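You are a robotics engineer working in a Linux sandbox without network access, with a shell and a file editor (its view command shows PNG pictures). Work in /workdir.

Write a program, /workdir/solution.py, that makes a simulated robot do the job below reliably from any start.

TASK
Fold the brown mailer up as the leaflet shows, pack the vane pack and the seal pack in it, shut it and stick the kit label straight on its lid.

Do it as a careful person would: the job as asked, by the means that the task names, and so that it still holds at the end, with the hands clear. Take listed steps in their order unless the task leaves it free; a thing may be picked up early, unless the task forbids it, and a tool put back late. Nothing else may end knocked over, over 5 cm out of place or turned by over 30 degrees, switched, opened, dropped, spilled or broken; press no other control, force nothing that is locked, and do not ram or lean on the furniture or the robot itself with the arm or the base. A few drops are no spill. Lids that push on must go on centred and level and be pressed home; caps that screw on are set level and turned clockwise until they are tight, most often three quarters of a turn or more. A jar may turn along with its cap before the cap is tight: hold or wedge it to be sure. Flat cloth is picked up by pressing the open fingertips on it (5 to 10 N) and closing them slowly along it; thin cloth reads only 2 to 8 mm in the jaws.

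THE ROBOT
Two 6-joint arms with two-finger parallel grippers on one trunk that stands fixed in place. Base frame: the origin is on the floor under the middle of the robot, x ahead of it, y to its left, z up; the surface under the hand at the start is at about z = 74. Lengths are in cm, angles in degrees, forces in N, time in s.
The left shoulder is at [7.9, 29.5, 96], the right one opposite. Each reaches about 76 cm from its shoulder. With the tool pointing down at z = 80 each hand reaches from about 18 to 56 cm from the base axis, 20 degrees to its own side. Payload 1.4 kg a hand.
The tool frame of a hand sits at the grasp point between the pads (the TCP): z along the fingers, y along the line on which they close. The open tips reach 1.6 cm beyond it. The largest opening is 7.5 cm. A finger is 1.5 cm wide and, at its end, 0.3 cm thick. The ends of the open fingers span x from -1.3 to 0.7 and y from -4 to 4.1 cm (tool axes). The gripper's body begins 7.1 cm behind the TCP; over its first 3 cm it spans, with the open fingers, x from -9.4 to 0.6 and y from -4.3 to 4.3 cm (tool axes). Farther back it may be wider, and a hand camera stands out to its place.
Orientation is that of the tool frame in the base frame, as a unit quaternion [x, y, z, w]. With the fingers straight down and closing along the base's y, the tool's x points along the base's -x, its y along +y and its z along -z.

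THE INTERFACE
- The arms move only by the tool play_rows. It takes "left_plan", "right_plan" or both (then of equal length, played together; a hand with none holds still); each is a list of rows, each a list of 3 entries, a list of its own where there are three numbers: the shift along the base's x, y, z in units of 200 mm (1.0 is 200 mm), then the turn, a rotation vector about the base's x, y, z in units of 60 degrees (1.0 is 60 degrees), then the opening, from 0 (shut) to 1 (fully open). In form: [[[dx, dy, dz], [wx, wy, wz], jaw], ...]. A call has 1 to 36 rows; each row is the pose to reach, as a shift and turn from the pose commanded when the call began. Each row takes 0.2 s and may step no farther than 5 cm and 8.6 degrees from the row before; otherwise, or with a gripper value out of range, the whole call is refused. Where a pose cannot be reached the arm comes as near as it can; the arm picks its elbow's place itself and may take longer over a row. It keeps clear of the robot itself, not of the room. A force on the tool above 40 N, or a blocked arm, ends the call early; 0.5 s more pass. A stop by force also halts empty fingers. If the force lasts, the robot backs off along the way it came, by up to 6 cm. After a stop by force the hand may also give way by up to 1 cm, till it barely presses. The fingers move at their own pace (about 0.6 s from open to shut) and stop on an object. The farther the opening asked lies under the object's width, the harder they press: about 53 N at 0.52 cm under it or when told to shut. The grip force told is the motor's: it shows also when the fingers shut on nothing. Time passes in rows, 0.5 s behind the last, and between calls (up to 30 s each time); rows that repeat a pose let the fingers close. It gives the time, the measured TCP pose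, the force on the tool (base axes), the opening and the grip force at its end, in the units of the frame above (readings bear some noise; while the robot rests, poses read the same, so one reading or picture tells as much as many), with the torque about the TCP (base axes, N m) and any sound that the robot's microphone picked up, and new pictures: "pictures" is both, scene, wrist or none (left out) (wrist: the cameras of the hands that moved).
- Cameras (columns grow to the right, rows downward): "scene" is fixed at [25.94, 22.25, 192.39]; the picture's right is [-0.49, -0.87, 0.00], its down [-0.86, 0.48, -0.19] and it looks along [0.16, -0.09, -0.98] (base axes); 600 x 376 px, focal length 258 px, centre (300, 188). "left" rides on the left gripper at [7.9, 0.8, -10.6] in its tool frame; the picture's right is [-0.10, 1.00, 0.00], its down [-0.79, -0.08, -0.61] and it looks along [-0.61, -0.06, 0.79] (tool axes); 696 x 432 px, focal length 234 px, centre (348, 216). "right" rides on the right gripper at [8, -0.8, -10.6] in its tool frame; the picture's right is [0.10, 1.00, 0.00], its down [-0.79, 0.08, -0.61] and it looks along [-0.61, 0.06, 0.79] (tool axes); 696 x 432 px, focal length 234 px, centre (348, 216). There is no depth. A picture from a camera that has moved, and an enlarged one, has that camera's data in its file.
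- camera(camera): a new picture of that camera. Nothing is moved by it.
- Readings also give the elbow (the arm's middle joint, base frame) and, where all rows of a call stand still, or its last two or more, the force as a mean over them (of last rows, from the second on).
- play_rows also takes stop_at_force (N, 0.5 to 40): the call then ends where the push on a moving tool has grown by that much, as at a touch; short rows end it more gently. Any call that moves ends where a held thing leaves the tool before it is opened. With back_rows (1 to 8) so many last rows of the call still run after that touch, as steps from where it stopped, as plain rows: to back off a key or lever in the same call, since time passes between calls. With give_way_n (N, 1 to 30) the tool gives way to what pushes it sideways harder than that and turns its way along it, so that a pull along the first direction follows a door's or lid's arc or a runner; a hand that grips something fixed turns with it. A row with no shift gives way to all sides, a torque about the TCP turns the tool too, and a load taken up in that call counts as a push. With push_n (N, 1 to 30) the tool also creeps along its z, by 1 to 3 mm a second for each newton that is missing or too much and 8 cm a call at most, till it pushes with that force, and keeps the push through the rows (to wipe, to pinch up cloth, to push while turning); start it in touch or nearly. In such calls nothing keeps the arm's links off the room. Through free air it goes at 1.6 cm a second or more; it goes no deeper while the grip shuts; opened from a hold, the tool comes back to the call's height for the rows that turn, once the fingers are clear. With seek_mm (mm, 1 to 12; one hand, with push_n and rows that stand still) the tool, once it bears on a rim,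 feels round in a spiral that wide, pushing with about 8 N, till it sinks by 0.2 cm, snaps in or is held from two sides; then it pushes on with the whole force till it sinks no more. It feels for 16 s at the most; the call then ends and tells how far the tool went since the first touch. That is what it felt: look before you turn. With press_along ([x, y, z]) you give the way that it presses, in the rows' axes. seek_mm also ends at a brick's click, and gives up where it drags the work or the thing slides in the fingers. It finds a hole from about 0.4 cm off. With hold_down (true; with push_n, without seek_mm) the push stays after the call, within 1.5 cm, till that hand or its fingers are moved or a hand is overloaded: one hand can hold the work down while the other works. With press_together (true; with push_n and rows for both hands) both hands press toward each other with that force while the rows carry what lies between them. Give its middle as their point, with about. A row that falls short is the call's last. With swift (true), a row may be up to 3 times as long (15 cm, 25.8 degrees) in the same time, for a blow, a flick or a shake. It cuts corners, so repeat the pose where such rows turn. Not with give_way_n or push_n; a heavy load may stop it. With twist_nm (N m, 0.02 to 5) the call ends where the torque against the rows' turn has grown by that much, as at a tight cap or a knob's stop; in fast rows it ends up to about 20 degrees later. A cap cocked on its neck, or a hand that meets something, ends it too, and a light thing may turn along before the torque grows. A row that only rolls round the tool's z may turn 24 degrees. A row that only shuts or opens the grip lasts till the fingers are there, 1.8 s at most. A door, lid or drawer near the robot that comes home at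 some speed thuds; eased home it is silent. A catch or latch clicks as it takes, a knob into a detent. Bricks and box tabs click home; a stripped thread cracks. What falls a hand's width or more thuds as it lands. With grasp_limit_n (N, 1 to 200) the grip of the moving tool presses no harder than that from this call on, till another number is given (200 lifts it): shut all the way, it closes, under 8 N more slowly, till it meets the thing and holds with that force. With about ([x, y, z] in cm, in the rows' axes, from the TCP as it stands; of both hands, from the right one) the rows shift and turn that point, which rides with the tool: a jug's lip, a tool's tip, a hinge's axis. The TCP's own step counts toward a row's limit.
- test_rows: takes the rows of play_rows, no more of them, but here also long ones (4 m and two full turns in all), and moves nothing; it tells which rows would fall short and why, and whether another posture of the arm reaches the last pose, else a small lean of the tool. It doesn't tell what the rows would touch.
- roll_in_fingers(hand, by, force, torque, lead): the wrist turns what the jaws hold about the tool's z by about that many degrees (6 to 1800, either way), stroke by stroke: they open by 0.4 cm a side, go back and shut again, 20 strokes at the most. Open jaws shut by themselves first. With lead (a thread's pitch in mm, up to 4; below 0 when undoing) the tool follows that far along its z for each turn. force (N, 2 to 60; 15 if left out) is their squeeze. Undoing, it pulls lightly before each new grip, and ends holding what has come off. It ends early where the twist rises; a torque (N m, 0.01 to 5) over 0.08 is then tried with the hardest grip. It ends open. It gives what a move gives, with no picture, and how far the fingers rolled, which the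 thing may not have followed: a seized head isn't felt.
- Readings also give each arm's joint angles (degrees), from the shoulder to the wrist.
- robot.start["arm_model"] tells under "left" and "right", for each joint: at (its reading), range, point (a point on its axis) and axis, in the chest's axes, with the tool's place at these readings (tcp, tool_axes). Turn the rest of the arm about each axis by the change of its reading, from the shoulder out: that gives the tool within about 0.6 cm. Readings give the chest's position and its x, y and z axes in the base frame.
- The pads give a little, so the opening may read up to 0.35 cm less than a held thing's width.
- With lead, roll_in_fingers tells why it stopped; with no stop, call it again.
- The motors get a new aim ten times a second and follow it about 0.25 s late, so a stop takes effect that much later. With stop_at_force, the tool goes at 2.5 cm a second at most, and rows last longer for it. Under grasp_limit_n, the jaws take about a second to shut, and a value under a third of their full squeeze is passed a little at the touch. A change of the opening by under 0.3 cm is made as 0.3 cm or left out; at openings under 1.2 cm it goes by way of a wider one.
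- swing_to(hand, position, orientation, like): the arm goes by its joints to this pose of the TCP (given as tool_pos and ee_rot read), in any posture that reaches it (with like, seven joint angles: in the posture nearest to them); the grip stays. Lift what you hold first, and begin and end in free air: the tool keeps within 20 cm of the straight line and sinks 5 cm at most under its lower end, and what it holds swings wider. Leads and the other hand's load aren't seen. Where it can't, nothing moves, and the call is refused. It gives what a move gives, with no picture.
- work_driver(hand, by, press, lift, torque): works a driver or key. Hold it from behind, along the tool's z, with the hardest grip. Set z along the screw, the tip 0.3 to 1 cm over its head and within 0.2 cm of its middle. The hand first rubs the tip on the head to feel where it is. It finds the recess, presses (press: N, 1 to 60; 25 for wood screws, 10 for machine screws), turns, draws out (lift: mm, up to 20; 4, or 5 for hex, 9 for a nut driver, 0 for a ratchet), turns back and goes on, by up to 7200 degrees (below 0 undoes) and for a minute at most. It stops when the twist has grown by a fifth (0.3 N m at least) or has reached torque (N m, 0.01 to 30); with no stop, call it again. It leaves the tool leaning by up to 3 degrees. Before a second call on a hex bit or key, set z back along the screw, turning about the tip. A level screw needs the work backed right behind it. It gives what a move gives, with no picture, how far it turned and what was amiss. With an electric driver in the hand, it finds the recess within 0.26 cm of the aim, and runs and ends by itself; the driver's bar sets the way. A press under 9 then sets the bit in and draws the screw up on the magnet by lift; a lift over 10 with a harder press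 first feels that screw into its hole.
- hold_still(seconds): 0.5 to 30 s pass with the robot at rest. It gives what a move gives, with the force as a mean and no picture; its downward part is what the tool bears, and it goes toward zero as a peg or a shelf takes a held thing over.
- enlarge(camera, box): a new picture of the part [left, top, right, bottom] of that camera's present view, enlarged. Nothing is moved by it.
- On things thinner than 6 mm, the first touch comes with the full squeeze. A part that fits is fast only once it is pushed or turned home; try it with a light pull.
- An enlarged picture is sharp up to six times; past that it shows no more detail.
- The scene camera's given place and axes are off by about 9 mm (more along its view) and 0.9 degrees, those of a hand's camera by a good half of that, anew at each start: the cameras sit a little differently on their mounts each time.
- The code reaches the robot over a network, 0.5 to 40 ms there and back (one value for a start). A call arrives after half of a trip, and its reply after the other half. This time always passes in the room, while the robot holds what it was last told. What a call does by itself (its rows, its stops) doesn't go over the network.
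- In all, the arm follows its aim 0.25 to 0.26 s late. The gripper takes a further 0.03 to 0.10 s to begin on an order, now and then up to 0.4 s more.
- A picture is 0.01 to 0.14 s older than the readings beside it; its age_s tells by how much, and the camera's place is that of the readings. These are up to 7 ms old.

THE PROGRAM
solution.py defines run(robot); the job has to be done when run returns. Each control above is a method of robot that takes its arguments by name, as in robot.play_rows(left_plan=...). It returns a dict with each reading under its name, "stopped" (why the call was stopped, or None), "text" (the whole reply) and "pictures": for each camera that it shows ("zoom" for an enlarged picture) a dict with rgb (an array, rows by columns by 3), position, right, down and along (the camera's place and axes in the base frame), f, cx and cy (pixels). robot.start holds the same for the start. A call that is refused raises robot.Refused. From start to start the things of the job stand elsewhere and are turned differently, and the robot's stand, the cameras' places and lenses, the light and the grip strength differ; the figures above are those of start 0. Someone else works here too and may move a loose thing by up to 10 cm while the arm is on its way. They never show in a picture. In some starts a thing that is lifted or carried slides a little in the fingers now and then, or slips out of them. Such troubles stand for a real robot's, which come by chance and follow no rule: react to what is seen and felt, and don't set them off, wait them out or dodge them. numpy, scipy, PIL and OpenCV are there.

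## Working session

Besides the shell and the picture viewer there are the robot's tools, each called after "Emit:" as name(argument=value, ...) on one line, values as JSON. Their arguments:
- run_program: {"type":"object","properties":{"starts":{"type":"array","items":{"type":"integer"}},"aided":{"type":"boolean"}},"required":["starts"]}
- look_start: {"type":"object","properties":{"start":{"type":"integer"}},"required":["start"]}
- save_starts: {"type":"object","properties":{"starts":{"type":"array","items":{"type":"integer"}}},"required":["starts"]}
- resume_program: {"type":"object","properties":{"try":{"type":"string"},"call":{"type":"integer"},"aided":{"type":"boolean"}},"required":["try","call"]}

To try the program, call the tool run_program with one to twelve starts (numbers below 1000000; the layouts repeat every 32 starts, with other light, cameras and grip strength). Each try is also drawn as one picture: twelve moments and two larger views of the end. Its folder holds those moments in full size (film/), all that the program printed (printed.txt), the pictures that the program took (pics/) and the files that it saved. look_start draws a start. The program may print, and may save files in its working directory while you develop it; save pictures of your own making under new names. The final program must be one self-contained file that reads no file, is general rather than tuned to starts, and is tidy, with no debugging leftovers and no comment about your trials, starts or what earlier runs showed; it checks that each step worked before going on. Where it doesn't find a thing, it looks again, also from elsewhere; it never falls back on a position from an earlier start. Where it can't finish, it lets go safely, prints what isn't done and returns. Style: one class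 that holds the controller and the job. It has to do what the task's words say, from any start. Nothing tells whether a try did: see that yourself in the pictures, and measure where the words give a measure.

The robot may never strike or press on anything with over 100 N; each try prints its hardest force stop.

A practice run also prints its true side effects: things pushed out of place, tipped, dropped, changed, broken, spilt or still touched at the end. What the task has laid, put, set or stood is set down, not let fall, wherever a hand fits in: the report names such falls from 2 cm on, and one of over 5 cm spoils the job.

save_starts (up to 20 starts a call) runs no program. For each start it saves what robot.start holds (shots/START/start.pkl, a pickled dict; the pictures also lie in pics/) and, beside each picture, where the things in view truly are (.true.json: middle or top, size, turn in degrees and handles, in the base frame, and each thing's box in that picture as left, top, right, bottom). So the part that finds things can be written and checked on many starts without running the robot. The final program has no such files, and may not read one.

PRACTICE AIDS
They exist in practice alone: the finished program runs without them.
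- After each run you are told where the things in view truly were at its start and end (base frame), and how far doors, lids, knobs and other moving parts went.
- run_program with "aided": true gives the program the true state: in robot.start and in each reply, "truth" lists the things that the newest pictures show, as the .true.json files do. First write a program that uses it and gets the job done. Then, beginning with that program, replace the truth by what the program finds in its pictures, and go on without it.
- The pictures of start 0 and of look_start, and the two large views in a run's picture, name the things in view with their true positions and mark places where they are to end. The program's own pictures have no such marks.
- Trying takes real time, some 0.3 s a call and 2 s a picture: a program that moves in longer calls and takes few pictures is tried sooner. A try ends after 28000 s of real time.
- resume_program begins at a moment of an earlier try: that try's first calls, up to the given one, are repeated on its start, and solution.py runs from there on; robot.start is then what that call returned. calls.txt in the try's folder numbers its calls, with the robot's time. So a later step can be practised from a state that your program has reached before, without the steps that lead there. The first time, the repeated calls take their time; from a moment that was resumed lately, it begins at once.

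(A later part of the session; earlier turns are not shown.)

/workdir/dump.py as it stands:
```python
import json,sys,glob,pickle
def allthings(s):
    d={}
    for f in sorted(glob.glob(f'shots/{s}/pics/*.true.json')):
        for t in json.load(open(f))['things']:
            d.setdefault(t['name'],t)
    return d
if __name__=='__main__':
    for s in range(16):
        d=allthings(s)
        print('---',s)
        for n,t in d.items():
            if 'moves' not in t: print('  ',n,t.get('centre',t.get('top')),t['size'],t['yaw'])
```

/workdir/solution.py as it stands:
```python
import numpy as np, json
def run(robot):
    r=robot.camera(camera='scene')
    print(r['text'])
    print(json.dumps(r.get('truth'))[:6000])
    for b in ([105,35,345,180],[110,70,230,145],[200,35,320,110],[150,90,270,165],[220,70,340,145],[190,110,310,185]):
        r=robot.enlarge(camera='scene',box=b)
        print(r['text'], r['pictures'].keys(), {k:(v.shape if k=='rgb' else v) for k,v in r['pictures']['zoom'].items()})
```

View /workdir/m.png

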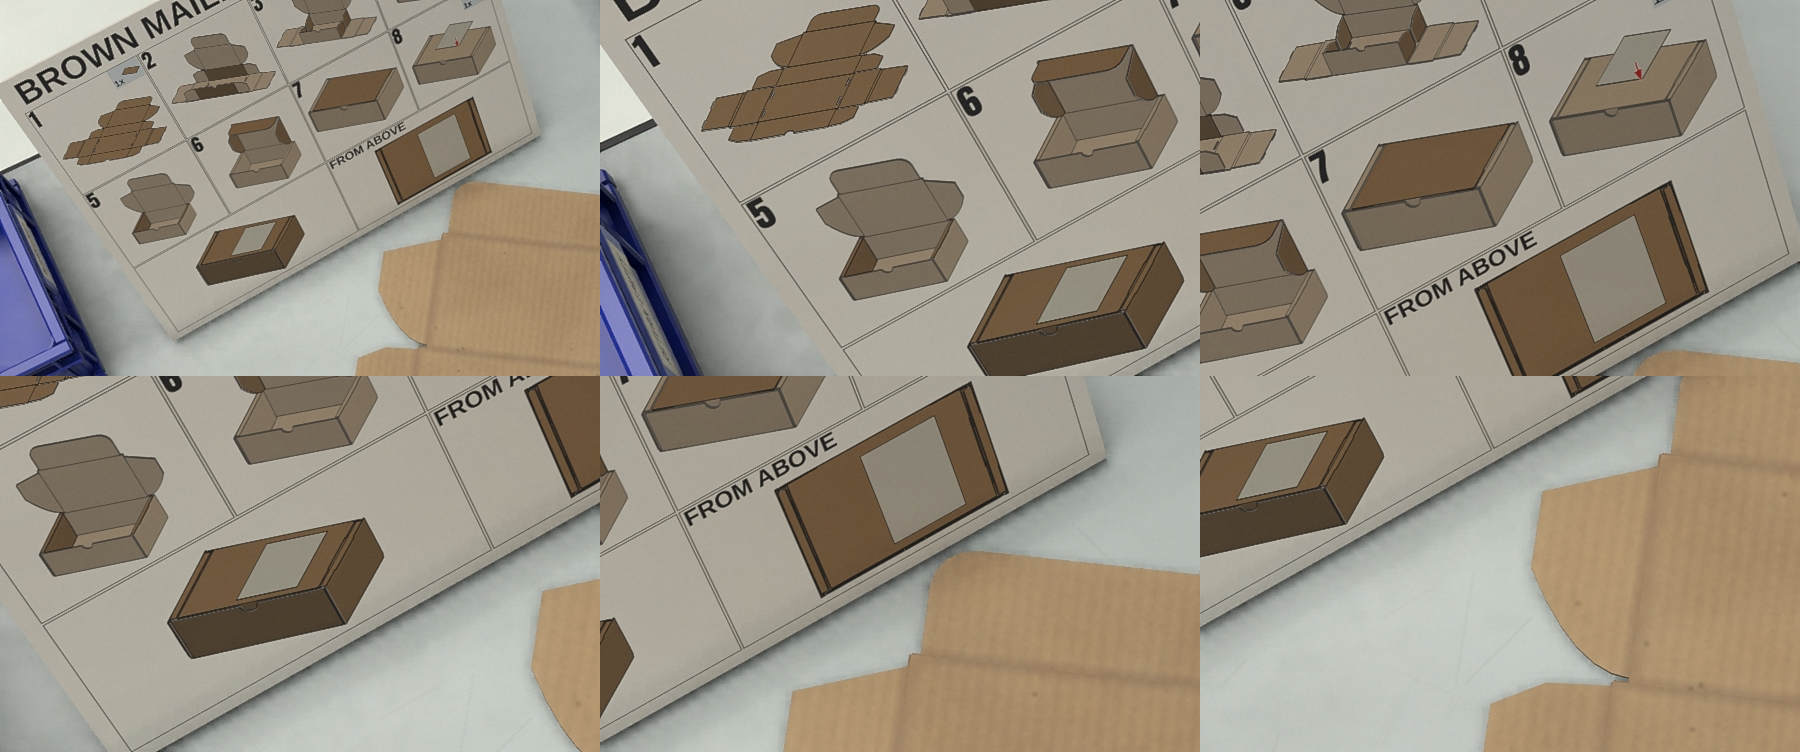

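```bash
cd /workdir && cat > geo.py <<'E'
from dump import allthings
import numpy as np, collections
acc=collections.defaultdict(list)
for s in range(16):
    d=allthings(s)
    m=d['brown mailer']; 
    # refine yaw by LS later
    a=np.radians(m['yaw']); R=np.array([[np.cos(a),np.sin(a)],[-np.sin(a),np.cos(a)]])
    c=np.array(m['centre'][:2])
    for n,t in d.items():
        if 'moves' in t:
            f=lambda p:R@(np.array(p[:2])-c)
            acc[n].append(np.r_[f(t['centre']),f(t['pivot']),R@np.array(t['axis'][:2]),f(t['handles'][0]) if 'handles' in t else [np.nan]*2])
np.set_printoptions(precision=2,suppress=True,linewidth=200)
for n,v in sorted(acc.items()):
    print(f'{n:35s}',len(v),np.mean(v,0))
E
python3 geo.py; cat runs/002_start4/printed.txt | head -30 | cut -c1-600
```

```text
brown mailer back wall              14 [-0.03  9.41 -0.    6.16  1.    0.     nan   nan]
brown mailer front wall             14 [ 0.02 -9.37  0.01 -6.15 -1.   -0.     nan   nan]
brown mailer left back ear          11 [-12.23   9.28  -9.48   9.46  -0.     1.   -14.43   8.87]
brown mailer left front ear         12 [-12.24  -9.27  -9.48  -9.49  -0.     1.   -14.42  -8.9 ]
brown mailer left inner wall        12 [-20.2   -0.03 -17.    -0.02  -0.     1.   -22.62  -0.02]
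brown mailer left lid wing          8 [-11.13  18.72  -8.7   18.5   -0.     1.   -13.49  20.  ]
brown mailer left outer wall        13 [-13.1   -0.02  -9.82  -0.01  -0.     1.      nan    nan]
brown mailer left wall top          12 [-16.66  -0.01 -16.31  -0.01  -0.     1.      nan    nan]
brown mailer lid                    9 [-0.04 18.65 -0.01 12.66  1.    0.     nan   nan]
brown mailer right back ear         11 [12.21  9.29  9.47  9.49  0.   -1.   14.41  8.9 ]
brown mailer right front ear        11 [12.26 -9.26  9.51 -9.47  0.   -1.   14.46 -8.85]
brown mailer right inner wall       8 [20.19  0.06 16.99  0.06  0.   -1.   22.62  0.07]
brown mailer right lid wing         6 [11.09 18.72  8.67 18.48  0.   -1.   13.45 20.02]
brown mailer right outer wall       12 [13.1   0.03  9.82  0.02  0.   -1.     nan   nan]
brown mailer right wall top         10 [16.67  0.05 16.32  0.05  0.01 -1.     nan   nan]
brown mailer tuck flap              8 [-0.01 27.52 -0.   24.59  1.    0.   -0.02 29.63]
taken
[{"name": "brown mailer", "centre": [45.4, -2.4, 74.1], "size": [19.6, 12.3, 0.3], "yaw": -125.0, "tilt": 0, "foot_top_z": [74.0, 74.3]}, {"name": "vane pack", "centre": [37.0, 27.0, 74.9], "size": [5.8, 4.6, 1.8], "yaw": -117.0, "tilt": 0, "foot_top_z": [74.0, 75.8]}, {"name": "brown mailer inside", "top": [45.8, -2.6, 74.3], "size": [15.2, 9.6], "yaw": -125.0}, {"name": "seal pack", "centre": [53.0, 33.7, 74.8], "size": [7.0, 5.2, 1.7], "yaw": 84.0, "tilt": 0, "foot_top_z": [74.0, 75.7]}, {"name": "kit label", "centre": [58.9, -37.8, 81.5], "size": [7.6, 10.0, 0.0], "yaw": -95.0, "tilt": 0, 
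2.50 times; it has an f, cx and cy of its own dict_keys(['zoom']) {'position': array([ 29.9 ,   5.73, 180.09]), 'right': array([-0.4673, -0.8841,  0.    ]), 'down': array([-0.8556,  0.4523, -0.2519]), 'along': array([ 0.2227, -0.1177, -0.9677]), 'f': 1141.3, 'cx': 487.5, 'cy': 389.2, 'age_s': 0.031, 'rgb': (376, 600, 3)}
5.00 times; it has an f, cx and cy of its own dict_keys(['zoom']) {'position': array([ 29.9 ,   5.73, 180.09]), 'right': array([-0.4673, -0.8841,  0.    ]), 'down': array([-0.8556,  0.4523, -0.2519]), 'along': array([ 0.2227, -0.1177, -0.9677]), 'f': 2282.6, 'cx': 950.0, 'cy': 590.5, 'age_s': 0.041, 'rgb': (376, 600, 3)}
5.00 times; it has an f, cx and cy of its own dict_keys(['zoom']) {'position': array([ 29.9 ,   5.73, 180.09]), 'right': array([-0.4673, -0.8841,  0.    ]), 'down': array([-0.8556,  0.4523, -0.2519]), 'along': array([ 0.2227, -0.1177, -0.9677]), 'f': 2282.6, 'cx': 500.0, 'cy': 765.5, 'age_s': 0.027, 'rgb': (376, 600, 3)}
5.00 times; it has an f, cx and cy of its own dict_keys(['zoom']) {'position': array([ 29.9 ,   5.73, 180.09]), 'right': array([-0.4673, -0.8841,  0.    ]), 'down': array([-0.8556,  0.4523, -0.2519]), 'along': array([ 0.2227, -0.1177, -0.9677]), 'f': 2282.6, 'cx': 750.0, 'cy': 490.5, 'age_s': 0.047, 'rgb': (376, 600, 3)}
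5.00 times; it has an f, cx and cy of its own dict_keys(['zoom']) {'position': array([ 29.9 ,   5.73, 180.09]), 'right': array([-0.4673, -0.8841,  0.    ]), 'down': array([-0.8556,  0.4523, -0.2519]), 'along': array([ 0.2227, -0.1177, -0.9677]), 'f': 2282.6, 'cx': 400.0, 'cy': 590.5, 'age_s': 0.024, 'rgb': (376, 600, 3)}
5.00 times; it has an f, cx and cy of its own dict_keys(['zoom']) {'position': array([ 29.9 ,   5.73, 180.09]), 'right': array([-0.4673, -0.8841,  0.    ]), 'down': array([-0.8556,  0.4523, -0.2519]), 'along': array([ 0.2227, -0.1177, -0.9677]), 'f': 2282.6, 'cx': 550.0, 'cy': 390.5, 'age_s': 0.034, 'rgb': (376, 600, 3)}
```

View /workdir/runs/002_start4/film.png

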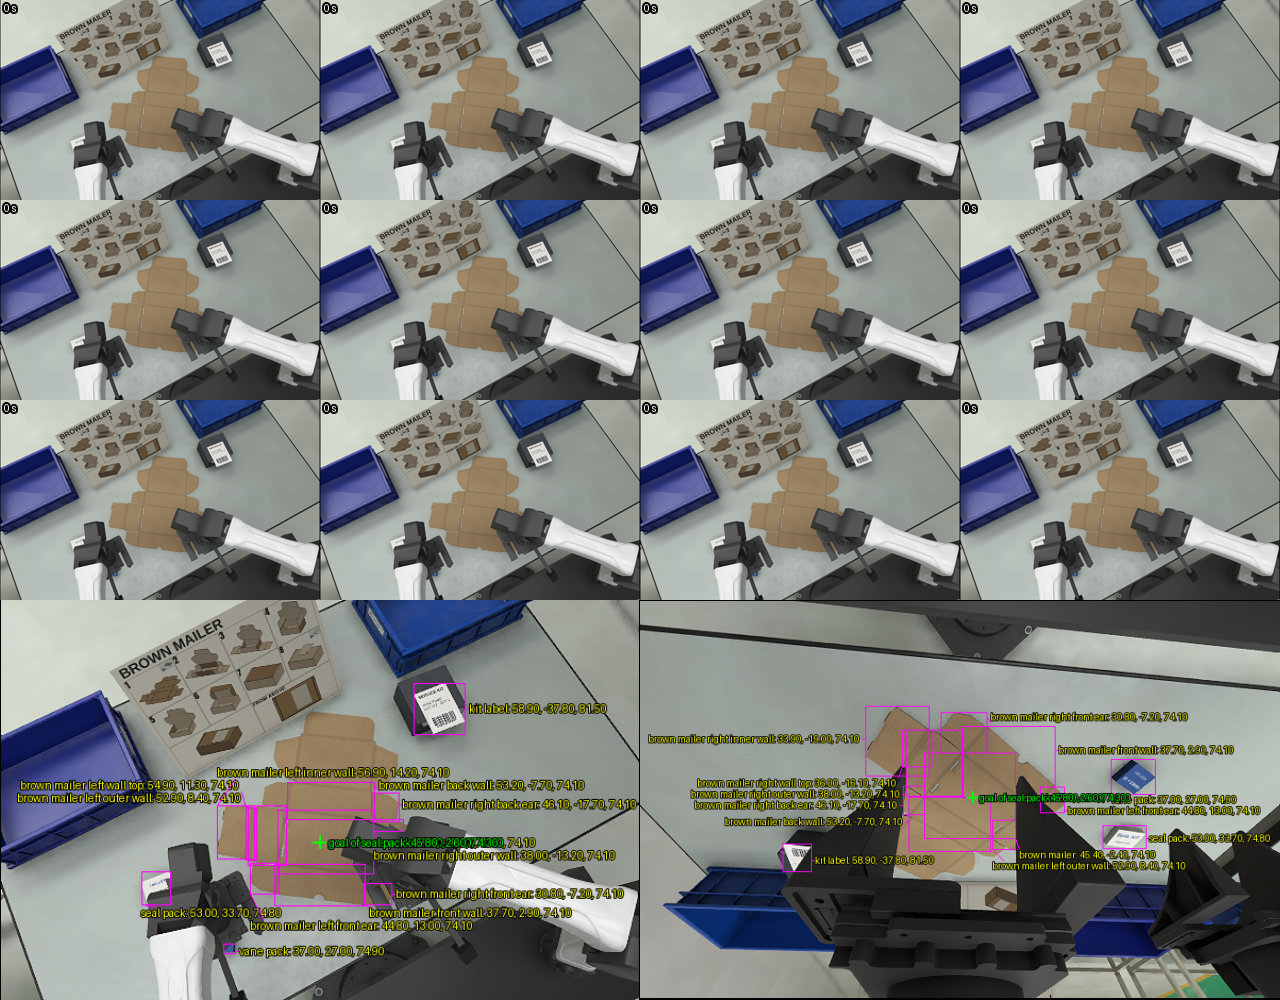

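```bash
mkdir -p /workdir/dev && cd /workdir && cat > dev/base.py <<'E'
import numpy as np, json, pickle, cv2
from scipy.spatial.transform import Rotation as Rot
np.set_printoptions(precision=2,suppress=True,linewidth=200)
HANDS=('left','right')
def rv(v): return Rot.from_rotvec(np.radians(v)).as_matrix()
def rx(a): return rv([a,0,0])
def ry(a): return rv([0,a,0])
def rz(a): return rv([0,0,a])
def logr(R): return np.degrees(Rot.from_matrix(R).as_rotvec())
DOWN=np.diag([-1.,1,-1])
def unit(v):
    v=np.asarray(v,float); return v/np.linalg.norm(v)
def frame(z,x):
    z=unit(z); x=np.asarray(x,float); x=unit(x-z*(x@z)); return np.c_[x,np.cross(z,x),z]
class Arm:
    def __init__(s,model,chest):
        idx=[0,1,3,4,5,6]
        s.q0=np.array(model['at'])[idx]; s.lim=np.array(model['range'])[idx]
        s.pt=np.array(model['point'])[idx]+chest; s.ax=np.array([unit(a) for a in np.array(model['axis'])[idx]])
        s.p0=np.array(model['tcp'])+chest
        u,_,vt=np.linalg.svd(np.array(model['tool_axes'])); s.R0=(u@vt)
        s.R0=s.R0.T
    def fk(s,q,full=False):
        R=np.eye(3); t=np.zeros(3); P=[];A=[]
        for i in range(6):
            P.append(R@s.pt[i]+t); A.append(R@s.ax[i])
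            Ri=rv(s.ax[i]*(q[i]-s.q0[i]))
            t=t+R@(s.pt[i]-Ri@s.pt[i]); R=R@Ri
        if full: return R@s.p0+t,R@s.R0,np.array(P),np.array(A)
        return R@s.p0+t,R@s.R0
    def ik(s,p,R,q,n=40,m=0):
        q=np.array(q,float)
        for _ in range(n):
            pp,RR,P,A=s.fk(q,True)
            e=np.r_[p-pp,np.radians(logr(R@RR.T))*20]
            if np.linalg.norm(e)<.01: break
            J=np.r_[np.cross(A,pp-P).T,A.T*20]
            d=np.degrees(np.linalg.solve(J.T@J+np.eye(6)*.5,J.T@e))
            d*=min(1,25/np.abs(d).max())
            q=np.clip(q+d,s.lim[:,0]+m,s.lim[:,1]-m)
        return q,np.linalg.norm(e)
class Bot:
    def __init__(s,robot):
        s.r=robot; s.last=robot.start; s.cmd={}; s.jaw={}; s.truth={}; s.log=[]
        s.read(robot.start)
        if 'arm_model' in robot.start:
            s.arm={h:Arm(robot.start['arm_model'][h],np.array(robot.start['chest position'])) for h in HANDS}
        for h in HANDS: s.cmd[h]=s.pose(h); s.jaw[h]=s.last[h+'_grip_width']/7.5
    def read(s,r):
        if 'left_tool_pos' in r: s.last=r
        if r.get('truth'):
            for t in r['truth']: s.truth[t['name'].replace('brown mailer ','')]=t
            s.seen=[t['name'].replace('brown mailer ','') for t in r['truth']]
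        s.log.append({k:v for k,v in r.items() if k!='pictures'}|{'cams':{c:{k:v for k,v in p.items() if k!='rgb'} for c,p in (r.get('pictures') or {}).items()}})
        return r
    def save(s): pickle.dump(s.log,open('log.pkl','wb'))
    def pose(s,h): return np.array(s.last[h+'_tool_pos']),Rot.from_quat(s.last[h+'_ee_rot']).as_matrix()
    def q(s,h): return np.array(s.last[h+'_joint angles'])[[0,1,3,4,5,6]]
    def force(s,h): return np.array(s.last[h+'_contact_force'])
    def go(s,left=None,right=None,step=4.0,turn=8.0,hold=0,**kw):
        """left/right: list of (p,R,jaw) waypoints in commanded coordinates; same count if both"""
        W={h:w for h,w in (('left',left),('right',right)) if w is not None}
        W={h:([w] if isinstance(w,tuple) else w) for h,w in W.items()}
        n=max(len(w) for w in W.values())
        cur={h:(*s.cmd[h],s.jaw[h]) for h in W}; rows={h:[] for h in W}
        for i in range(n):
            nxt={}
            for h,w in W.items():
                t=list(w[min(i,len(w)-1)])+[None]*2
                nxt[h]=tuple(cur[h][j] if t[j] is None else t[j] for j in range(3))
            k=max(1,*[int(np.ceil(max(np.linalg.norm(np.array(nxt[h][0])-cur[h][0])/step,np.linalg.norm(logr(nxt[h][1]@cur[h][1].T))/turn)-1e-6)) for h in W])
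            for h in W:
                a,b=cur[h],nxt[h]; w=logr(b[1]@a[1].T)
                for j in range(1,k+1):
                    f=j/k; rows[h].append((a[0]+(np.array(b[0])-a[0])*f,rv(w*f)@a[1],a[2]+(b[2]-a[2])*f))
                cur[h]=(np.array(b[0],float),b[1],b[2])
        for h in W: rows[h]+=[rows[h][-1]]*hold
        N=len(next(iter(rows.values()))); i=0
        while i<N:
            j=min(N,i+36)
            for h in W:
                for k in range(i,j):
                    if np.linalg.norm(logr(rows[h][k][1]@s.cmd[h][1].T))>170: j=k;break
            a={}
            for h in W:
                p0,R0=s.cmd[h]
                a[h+'_plan']=[[((p-p0)/20).tolist(),(logr(R@R0.T)/60).tolist(),float(np.clip(g,0,1))] for p,R,g in rows[h][i:j]]
            k2=dict(kw)
            if j<N: k2.pop('pictures',None)
            r=s.read(s.r.play_rows(**a,**k2))
            for h in W: s.cmd[h]=rows[h][j-1][:2]; s.jaw[h]=rows[h][j-1][2]
            if r['stopped']:
                print('STOPPED',r['stopped'])
                for h in W: s.cmd[h]=s.pose(h)
                return r
            i=j
        return r
    def rep(s,tag='',hands=HANDS):
        for h in hands:
            p,R=s.pose(h)
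            print(f'{s.last["clock"]:6.1f} {tag} {h[0]} p',p,'e',p-s.cmd[h][0],logr(R@s.cmd[h][1].T),'F',s.force(h),'w',s.last[h+'_grip_width'],'q',s.q(h).round())
    def cam(s,c): return s.read(s.r.camera(camera=c))['pictures'][c]
    def zoom(s,c,box): return s.read(s.r.enlarge(camera=c,box=[int(round(b)) for b in box]))['pictures']['zoom']
    def zoom_at(s,pic,P,k,c='scene'):
        u,v=proj(pic,P); H,W=pic['rgb'].shape[:2]; w,h=W/k,H/k
        u=np.clip(u,w/2,W-w/2); v=np.clip(v,h/2,H-h/2)
        return s.zoom(c,[u-w/2,v-h/2,u+w/2,v+h/2])
    def angles(s):
        return ' '.join(f"{''.join(w[0] for w in n.split()) if n not in ('lid',) else n}={s.truth[n]['now']:.0f}" for n in sorted(s.seen) if 'now' in s.truth[n])
def proj(pic,P):
    d=np.asarray(P,float)-pic['position']
    z=d@np.array(pic['along'])
    return np.stack([pic['cx']+pic['f']*(d@np.array(pic['right']))/z,pic['cy']+pic['f']*(d@np.array(pic['down']))/z],-1)
E
cat > dev/e1.py <<'E'
def run(robot):
    b=Bot(robot)
    b.rep()
    b.go(left=(np.array([30,42,100.]),DOWN,1),right=(np.array([30,-42,100.]),DOWN,1),pictures='both')
    print(b.last['text'])
    b.rep()
    sc=b.last['pictures']['scene']
    m=b.truth['brown mailer']; c=np.array(m['centre']); R=rz(m['yaw'])
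    b.zoom_at(sc,c+R@[0,8,0],1.5)
    for x,y in ((-13,-5),(13,-5),(-13,10),(13,10),(0,24)):
        b.zoom_at(sc,c+R@[x,y,0],4)
    b.zoom_at(sc,b.truth['kit label']['centre'],5)
    # look at the left gripper with the right camera and the scene
    for i,Rl in enumerate([DOWN,rz(-90)@DOWN,rz(-45)@DOWN]):
        b.go(left=(np.array([36,8,85.]),Rl,1 if i!=2 else 0),right=(np.array([36,-16,90.]),frame([0,1,0.3],[0,0,1]) if 0 else frame([0.3,1,-0.2],[0,0,1]),1),pictures='wrist')
        b.rep()
    b.save()
E
cat > mk.sh <<'E'
#!/bin/bash
cat "${@/#/dev/}" > solution.py
E
chmod +x mk.sh; ./mk.sh base.py e1.py
cat > dev/t1.py <<'E'
import sys; sys.path.insert(0,'dev')
from base import *
st=pickle.load(open('shots/4/start.pkl','rb'))
for h in HANDS:
    a=Arm(st['arm_model'][h],np.array(st['chest position']))
    p,R=a.fk(a.q0); print(p,st[h+'_tool_pos'],logr(R@Rot.from_quat(st[h+'_ee_rot']).as_matrix().T))
    for q in ([0,0,90,0,90,0],[0,0,90,88,90,0]):
        p,R,P,A=a.fk(q,True); print(p);print(R);print(P);print(A)
a=Arm(st['arm_model']['right'],np.array(st['chest position']))
for x in ([0,0,1],[0,0,-1]):
  print(a.ik(np.array([36,-16,90.]),frame([0.3,1,-0.2],x),a.q0))
E
python3 dev/t1.py
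```

```text
[34.06 20.   95.58] [34.06, 20.0, 95.58] [-0.02 -0.02 -0.03]
[ 56.53  29.99 123.99]
[[-0.  0.  1.]
 [ 0.  1. -0.]
 [-1.  0. -0.]]
[[  6.01  29.99  91.91]
 [  8.01  29.99  96.  ]
 [  8.01  29.98 122.4 ]
 [ 32.51  29.99 128.4 ]
 [ 39.9   29.99 132.34]
 [ 43.44  29.99 128.4 ]]
[[ 0.  0. -1.]
 [-0.  1.  0.]
 [-0.  1. -0.]
 [-0.  1. -0.]
 [-0. -0.  1.]
 [-1.  0.  0.]]
[ 28.95  29.99 104.23]
[[-1.    0.    0.03]
 [ 0.    1.   -0.  ]
 [-0.03 -0.   -1.  ]]
[[  6.01  29.99  91.91]
 [  8.01  29.99  96.  ]
 [  8.01  29.98 122.4 ]
 [ 32.51  29.99 128.4 ]
 [ 36.71  29.99 121.15]
 [ 32.89  29.99 117.47]]
[[ 0.    0.   -1.  ]
 [-0.    1.    0.  ]
 [-0.    1.   -0.  ]
 [-0.    1.   -0.  ]
 [ 1.    0.    0.03]
 [-0.03  0.    1.  ]]
[ 26.2   -7.48 100.63] [26.19, -7.5, 100.63] [0.04 0.05 0.06]
[ 56.54 -30.   123.99]
[[-0. -0.  1.]
 [-0.  1.  0.]
 [-1. -0. -0.]]
[[  6.01 -30.01  91.91]
 [  8.01 -30.01  96.  ]
 [  8.01 -30.01 122.4 ]
 [ 32.51 -30.01 128.4 ]
 [ 39.91 -30.01 132.35]
 [ 43.44 -30.01 128.39]]
[[ 0.  0.  1.]
 [-0.  1.  0.]
 [-0.  1. -0.]
 [-0.  1. -0.]
 [-0. -0. -1.]
 [ 1.  0. -0.]]
[ 28.95 -30.   104.23]
[[-1.   -0.    0.03]
 [-0.    1.    0.  ]
 [-0.03  0.   -1.  ]]
[[  6.01 -30.01  91.91]
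 [  8.01 -30.01  96.  ]
 [  8.01 -30.01 122.4 ]
 [ 32.51 -30.01 128.4 ]
 [ 36.72 -30.01 121.14]
 [ 32.89 -30.01 117.47]]
[[ 0.    0.    1.  ]
 [-0.    1.    0.  ]
 [-0.    1.   -0.  ]
 [-0.    1.   -0.  ]
 [-1.   -0.   -0.03]
 [ 0.03  0.   -1.  ]]
(array([ -5.69,  30.7 , 152.66, -47.99,  15.4 , 118.  ]), np.float64(6.322152740150371))
(array([ -1.89,   5.99, 151.64, -30.83,  18.29, -35.39]), np.float64(0.0037072324353919204))
```

```bash
cd /workdir && sed -i 's/frame(\[0,1,0.3\],\[0,0,1\]) if 0 else frame(\[0.3,1,-0.2\],\[0,0,1\])/frame([0.4,1,-0.75],[0,0,-1])/; s/\[36,-16,90.\]/[34,-8,88.]/' dev/e1.py && ./mk.sh base.py e1.py
```

```text
(no output)
```

Emit:
run_program(starts=[5], aided=true)

```text
start 5: the program ran to its end; ended at 10 s after 11 calls; force stops 0; side effects: none; picture: runs/003_start5/film.png
truly, at the start (base frame, cm): brown mailer middle [38.9, -1.4, 74.1], turned -93.0 degrees; vane pack middle [37.3, 35.7, 74.9], turned -81.0 degrees; brown mailer inside top [39.3, -1.4, 74.3], turned -93.0 degrees; seal pack middle [53.7, 22.4, 74.8], turned 74.0 degrees; kit label middle [55.7, -31.2, 81.5], turned -119.0 degrees; brown mailer right front ear middle [29.1, -13.2, 74.1], turned to -0.0 degrees (shut 90.0, open 0.0); brown mailer right outer wall middle [38.3, -14.4, 74.1], turned to 0.0 degrees (shut 90.0, open 0.0); brown mailer right wall top middle [38.2, -18.0, 74.1], turned to 0.0 degrees (shut 90.0, open 0.0); brown mailer front wall middle [29.6, -0.9, 74.1], turned to 0.0 degrees (shut 90.0, open 0.0); brown mailer right inner wall middle [38.0, -21.5, 74.1], turned to 0.0 degrees (shut 90.0, open 0.0); brown mailer right back ear middle [47.6, -14.0, 74.1], turned to 0.0 degrees (shut 90.0, open 0.0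); brown mailer back wall middle [48.3, -1.8, 74.1], turned to -0.0 degrees (shut 90.0, open 0.0); brown mailer left front ear middle [30.2, 11.3, 74.1], turned to -0.0 degrees (shut 90.0, open 0.0); brown mailer left outer wall middle [39.5, 11.7, 74.1], turned to 0.0 degrees (shut 90.0, open 0.0); brown mailer right lid wing middle [57.1, -13.3, 74.1], turned to 0.0 degrees (shut 90.0, open 0.0); brown mailer lid middle [57.5, -2.2, 74.1], turned to -0.0 degrees (shut 90.0, open 0.0)
truly, at the end (base frame, cm): brown mailer middle [38.9, -1.4, 74.1], turned -93.0 degrees; vane pack middle [37.3, 35.7, 74.9], turned -81.0 degrees; brown mailer inside top [39.3, -1.4, 74.3], turned -93.0 degrees; seal pack middle [53.7, 22.4, 74.8], turned 74.0 degrees; kit label middle [55.7, -31.2, 81.5], turned -119.0 degrees; brown mailer left outer wall middle [39.5, 11.7, 74.1], turned to 0.0 degrees (shut 90.0, open 0.0); brown mailer left front ear middle [30.2, 11.3, 74.1], turned to -0.0 degrees (shut 90.0, open 0.0); brown mailer left wall top middle [39.7, 15.3, 74.1], turned to 0.0 degrees (shut 90.0, open 0.0); brown mailer left inner wall middle [39.8, 18.8, 74.1], turned to 0.0 degrees (shut 90.0, open 0.0); brown mailer right front ear middle [29.1, -13.2, 74.1], turned to -0.0 degrees (shut 90.0, open 0.0); brown mailer left back ear middle [48.7, 10.5, 74.1], turned to 0.0 degrees (shut 90.0, open 0.0); brown mailer front wall middle [29.6, -0.9, 74.1], turned to 0.0 degrees (shut 90.0, open 0.0); brown mailer right outer wall middle [38.3, -14.4, 74.1], turned to 0.0 degrees (shut 90.0, open 0.0); brown mailer right wall top middle [38.2, -18.0, 74.1], turned to 0.0 degrees (shut 90.0, open 0.0); brown mailer back wall middle [48.3, -1.8, 74.1], turned to -0.0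 degrees (shut 90.0, open 0.0); brown mailer right inner wall middle [38.0, -21.5, 74.1], turned to 0.0 degrees (shut 90.0, open 0.0)
truly, parts that move: brown mailer right front ear turns from 90 (shut) to 0 (open) degrees: -0 at the start, -0 to -0 on the way, -0 at the end; brown mailer right outer wall turns from 90 (shut) to 0 (open) degrees: 0 at the start, 0 to 0 on the way, 0 at the end; brown mailer right wall top turns from 90 (shut) to 0 (open) degrees: 0 at the start, 0 to 0 on the way, 0 at the end; brown mailer front wall turns from 90 (shut) to 0 (open) degrees: 0 at the start, 0 to 0 on the way, 0 at the end; brown mailer right inner wall turns from 90 (shut) to 0 (open) degrees: 0 at the start, 0 to 0 on the way, 0 at the end; brown mailer right back ear turns from 90 (shut) to 0 (open) degrees: 0 at the start, 0 to 0 on the way, 0 at the end; brown mailer back wall turns from 90 (shut) to 0 (open) degrees: -0 at the start, -0 to -0 on the way, -0 at the end; brown mailer left front ear turns from 90 (shut) to 0 (open) degrees: -0 at the start, -0 to -0 on the way, -0 at the end
   0.0  l p [ 24.95  48.31 100.7 ] e [0. 0. 0.] [0. 0. 0.] F [ 0.5  0.3 -0.7] w 7.5 q [-38.   5.  94.  81.  91. -38.]
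   0.0  r p [ 30.92 -12.6   95.57] e [0. 0. 0.] [0. 0. 0.] F [-0.3 -0.2  0.3] w 7.5 q [31. 15. 93. 72. 90. 30.]
clock: 2.1
left_tool_pos: [29.93, 42.08, 100.0]
left_ee_rot: [-0.002, 1.0, 0.002, -0.001]
left_contact_force: [1.3, 0.8, 0.8]
left_ft_torque: [0.0, 0.03, -0.06]
left_grip_width: 7.5
left_grasp_force: 0.0
left_joint angles: [-23.0, 7.9, 0.0, 91.6, 80.5, 90.3, -22.8]
left_elbow: [11.2, 32.18, 122.11]
right_tool_pos: [30.02, -41.9, 99.98]
right_ee_rot: [0.0, 1.0, -0.008, 0.0]
right_contact_force: [-3.9, 2.5, -2.5]
right_ft_torque: [-0.14, -0.02, -0.06]
right_grip_width: 7.5
right_grasp_force: 0.1
right_joint angles: [-22.3, 7.6, 0.0, 91.9, 80.1, 90.8, -22.3]
right_elbow: [11.11, -32.09, 122.2]
left joints allow a turn about the tool's z of: [100.0, -150.0]
right joints allow a turn about the tool's z of: [150.0, -100.0]
chest position: [0.01, -0.01, 96.0]
chest axes: [[1.0, 0.0, 0.0], [0.0, 1.0, 0.0], [0.0, 0.0, 1.0]]
   2.1  l p [ 29.93  42.08 100.  ] e [-0.07  0.08  0.  ] [0.23 0.11 0.23] F [1.3 0.8 0.8] w 7.5 q [-23.   8.  92.  80.  90. -23.]
   2.1  r p [ 30.02 -41.9   99.98] e [ 0.02  0.1  -0.02] [-0.92 -0.    0.  ] F [-3.9  2.5 -2.5] w 7.5 q [-22.   8.  92.  80.  91. -22.]
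   5.2  l p [35.94  8.05 85.02] e [-0.06  0.05  0.02] [-0.8   0.46 -0.11] F [-2.5  2.5  0.1] w 7.5 q [32. 35. 89. 56. 89. 32.]
   5.2  r p [34.05 -8.13 88.11] e [ 0.05 -0.13  0.11] [ 0.14 -0.11 -0.59] F [-0.7  0.2  3.9] w 7.5 q [ 26.  -1. 144. -11.  57. -27.]
   8.2  l p [36.01  8.13 84.7 ] e [ 0.01  0.13 -0.3 ] [0.24 0.24 0.49] F [ 7.  -7.3 -1.4] w 7.5 q [ 41.  34.  92.  55.  90. -48.]
   8.2  r p [33.97 -8.07 88.1 ] e [-0.03 -0.07  0.1 ] [ 0.07  0.09 -0.4 ] F [ 0.1 -0.6 -0.2] w 7.5 q [ 26.  -1. 144. -11.  57. -27.]
  10.0  l p [36.03  7.85 85.09] e [ 0.03 -0.15  0.09] [-0.34 -0.23 -0.28] F [ 4.7 -3.3 -0.3] w 0.0 q [37. 36. 86. 57. 90. -8.]
  10.0  r p [33.97 -8.07 88.1 ] e [-0.03 -0.07  0.1 ] [ 0.07  0.09 -0.4 ] F [0.3 0.4 0.7] w 7.5 q [ 26.  -1. 144. -11.  57. -27.]
```

```bash
cd /workdir; cat > mont.py <<'E'
import sys,glob
from PIL import Image,ImageDraw
def mont(fs,cols=3,scale=1.0,out='m.png'):
    ims=[Image.open(f).convert('RGB') for f in fs]
    ims=[im.resize((int(im.width*scale),int(im.height*scale)),Image.LANCZOS) for im in ims]
    w=max(i.width for i in ims);h=max(i.height for i in ims)
    W=Image.new('RGB',(w*cols,h*((len(ims)+cols-1)//cols)))
    for i,im in enumerate(ims):
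        ImageDraw.Draw(im).text((3,3),fs[i].split('/')[-1],fill=(255,0,0))
        W.paste(im,(w*(i%cols),h*(i//cols)))
    W.save(out)
if __name__=='__main__':
    mont(sys.argv[3:],int(sys.argv[1]),float(sys.argv[2]))
E
R=$(ls -d runs/* | tail -1); cat $R/printed.txt | cut -c1-400; ls $R/pics; python3 mont.py 3 1 $R/pics/00[2-8]_zoom.png $R/pics/001_scene.png
```

```text
   0.0  l p [ 24.95  48.31 100.7 ] e [0. 0. 0.] [0. 0. 0.] F [ 0.5  0.3 -0.7] w 7.5 q [-38.   5.  94.  81.  91. -38.]
   0.0  r p [ 30.92 -12.6   95.57] e [0. 0. 0.] [0. 0. 0.] F [-0.3 -0.2  0.3] w 7.5 q [31. 15. 93. 72. 90. 30.]
clock: 2.1
left_tool_pos: [29.93, 42.08, 100.0]
left_ee_rot: [-0.002, 1.0, 0.002, -0.001]
left_contact_force: [1.3, 0.8, 0.8]
left_ft_torque: [0.0, 0.03, -0.06]
left_grip_width: 7.5
left_grasp_force: 0.0
left_joint angles: [-23.0, 7.9, 0.0, 91.6, 80.5, 90.3, -22.8]
left_elbow: [11.2, 32.18, 122.11]
right_tool_pos: [30.02, -41.9, 99.98]
right_ee_rot: [0.0, 1.0, -0.008, 0.0]
right_contact_force: [-3.9, 2.5, -2.5]
right_ft_torque: [-0.14, -0.02, -0.06]
right_grip_width: 7.5
right_grasp_force: 0.1
right_joint angles: [-22.3, 7.6, 0.0, 91.9, 80.1, 90.8, -22.3]
right_elbow: [11.11, -32.09, 122.2]
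left joints allow a turn about the tool's z of: [100.0, -150.0]
right joints allow a turn about the tool's z of: [150.0, -100.0]
chest position: [0.01, -0.01, 96.0]
chest axes: [[1.0, 0.0, 0.0], [0.0, 1.0, 0.0], [0.0, 0.0, 1.0]]
   2.1  l p [ 29.93  42.08 100.  ] e [-0.07  0.08  0.  ] [0.23 0.11 0.23] F [1.3 0.8 0.8] w 7.5 q [-23.   8.  92.  80.  90. -23.]
   2.1  r p [ 30.02 -41.9   99.98] e [ 0.02  0.1  -0.02] [-0.92 -0.    0.  ] F [-3.9  2.5 -2.5] w 7.5 q [-22.   8.  92.  80.  91. -22.]
   5.2  l p [35.94  8.05 85.02] e [-0.06  0.05  0.02] [-0.8   0.46 -0.11] F [-2.5  2.5  0.1] w 7.5 q [32. 35. 89. 56. 89. 32.]
   5.2  r p [34.05 -8.13 88.11] e [ 0.05 -0.13  0.11] [ 0.14 -0.11 -0.59] F [-0.7  0.2  3.9] w 7.5 q [ 26.  -1. 144. -11.  57. -27.]
   8.2  l p [36.01  8.13 84.7 ] e [ 0.01  0.13 -0.3 ] [0.24 0.24 0.49] F [ 7.  -7.3 -1.4] w 7.5 q [ 41.  34.  92.  55.  90. -48.]
   8.2  r p [33.97 -8.07 88.1 ] e [-0.03 -0.07  0.1 ] [ 0.07  0.09 -0.4 ] F [ 0.1 -0.6 -0.2] w 7.5 q [ 26.  -1. 144. -11.  57. -27.]
  10.0  l p [36.03  7.85 85.09] e [ 0.03 -0.15  0.09] [-0.34 -0.23 -0.28] F [ 4.7 -3.3 -0.3] w 0.0 q [37. 36. 86. 57. 90. -8.]
  10.0  r p [33.97 -8.07 88.1 ] e [-0.03 -0.07  0.1 ] [ 0.07  0.09 -0.4 ] F [0.3 0.4 0.7] w 7.5 q [ 26.  -1. 144. -11.  57. -27.]
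000_left.json
000_left.png
000_right.json
000_right.png
000_scene.json
000_scene.png
001_left.json
001_left.png
001_right.json
001_right.png
001_scene.json
001_scene.png
002_zoom.json
002_zoom.png
003_zoom.json
003_zoom.png
004_zoom.json
004_zoom.png
005_zoom.json
005_zoom.png
006_zoom.json
006_zoom.png
007_zoom.json
007_zoom.png
008_zoom.json
008_zoom.png
009_left.json
009_left.png
009_right.json
009_right.png
010_left.json
010_left.png
010_right.json
010_right.png
012_left.json
012_left.png
012_right.json
012_right.png
```

View /workdir/m.png

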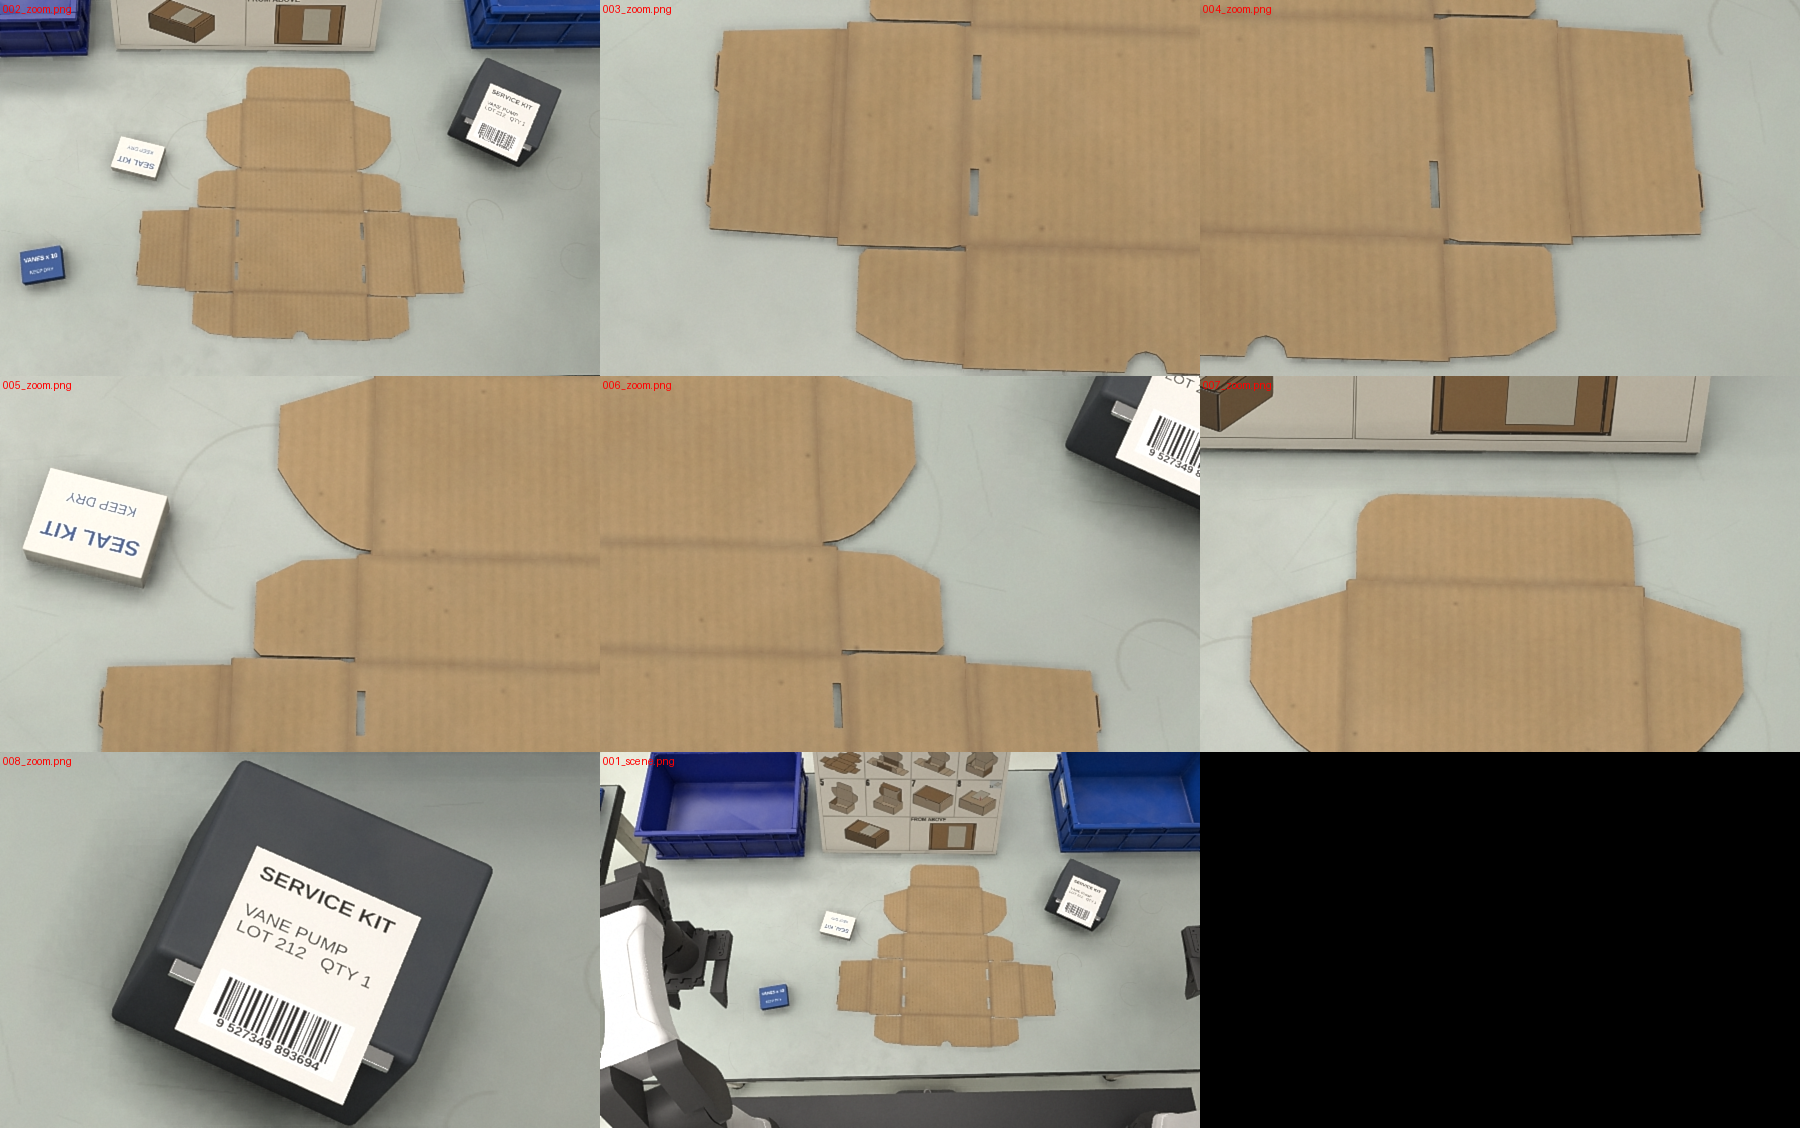

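```bash
cd /workdir && R=$(ls -d runs/* | tail -1); python3 mont.py 2 1.2 $R/pics/009_*.png $R/pics/010_*.png $R/pics/012_*.png
```

```text
(no output)
```

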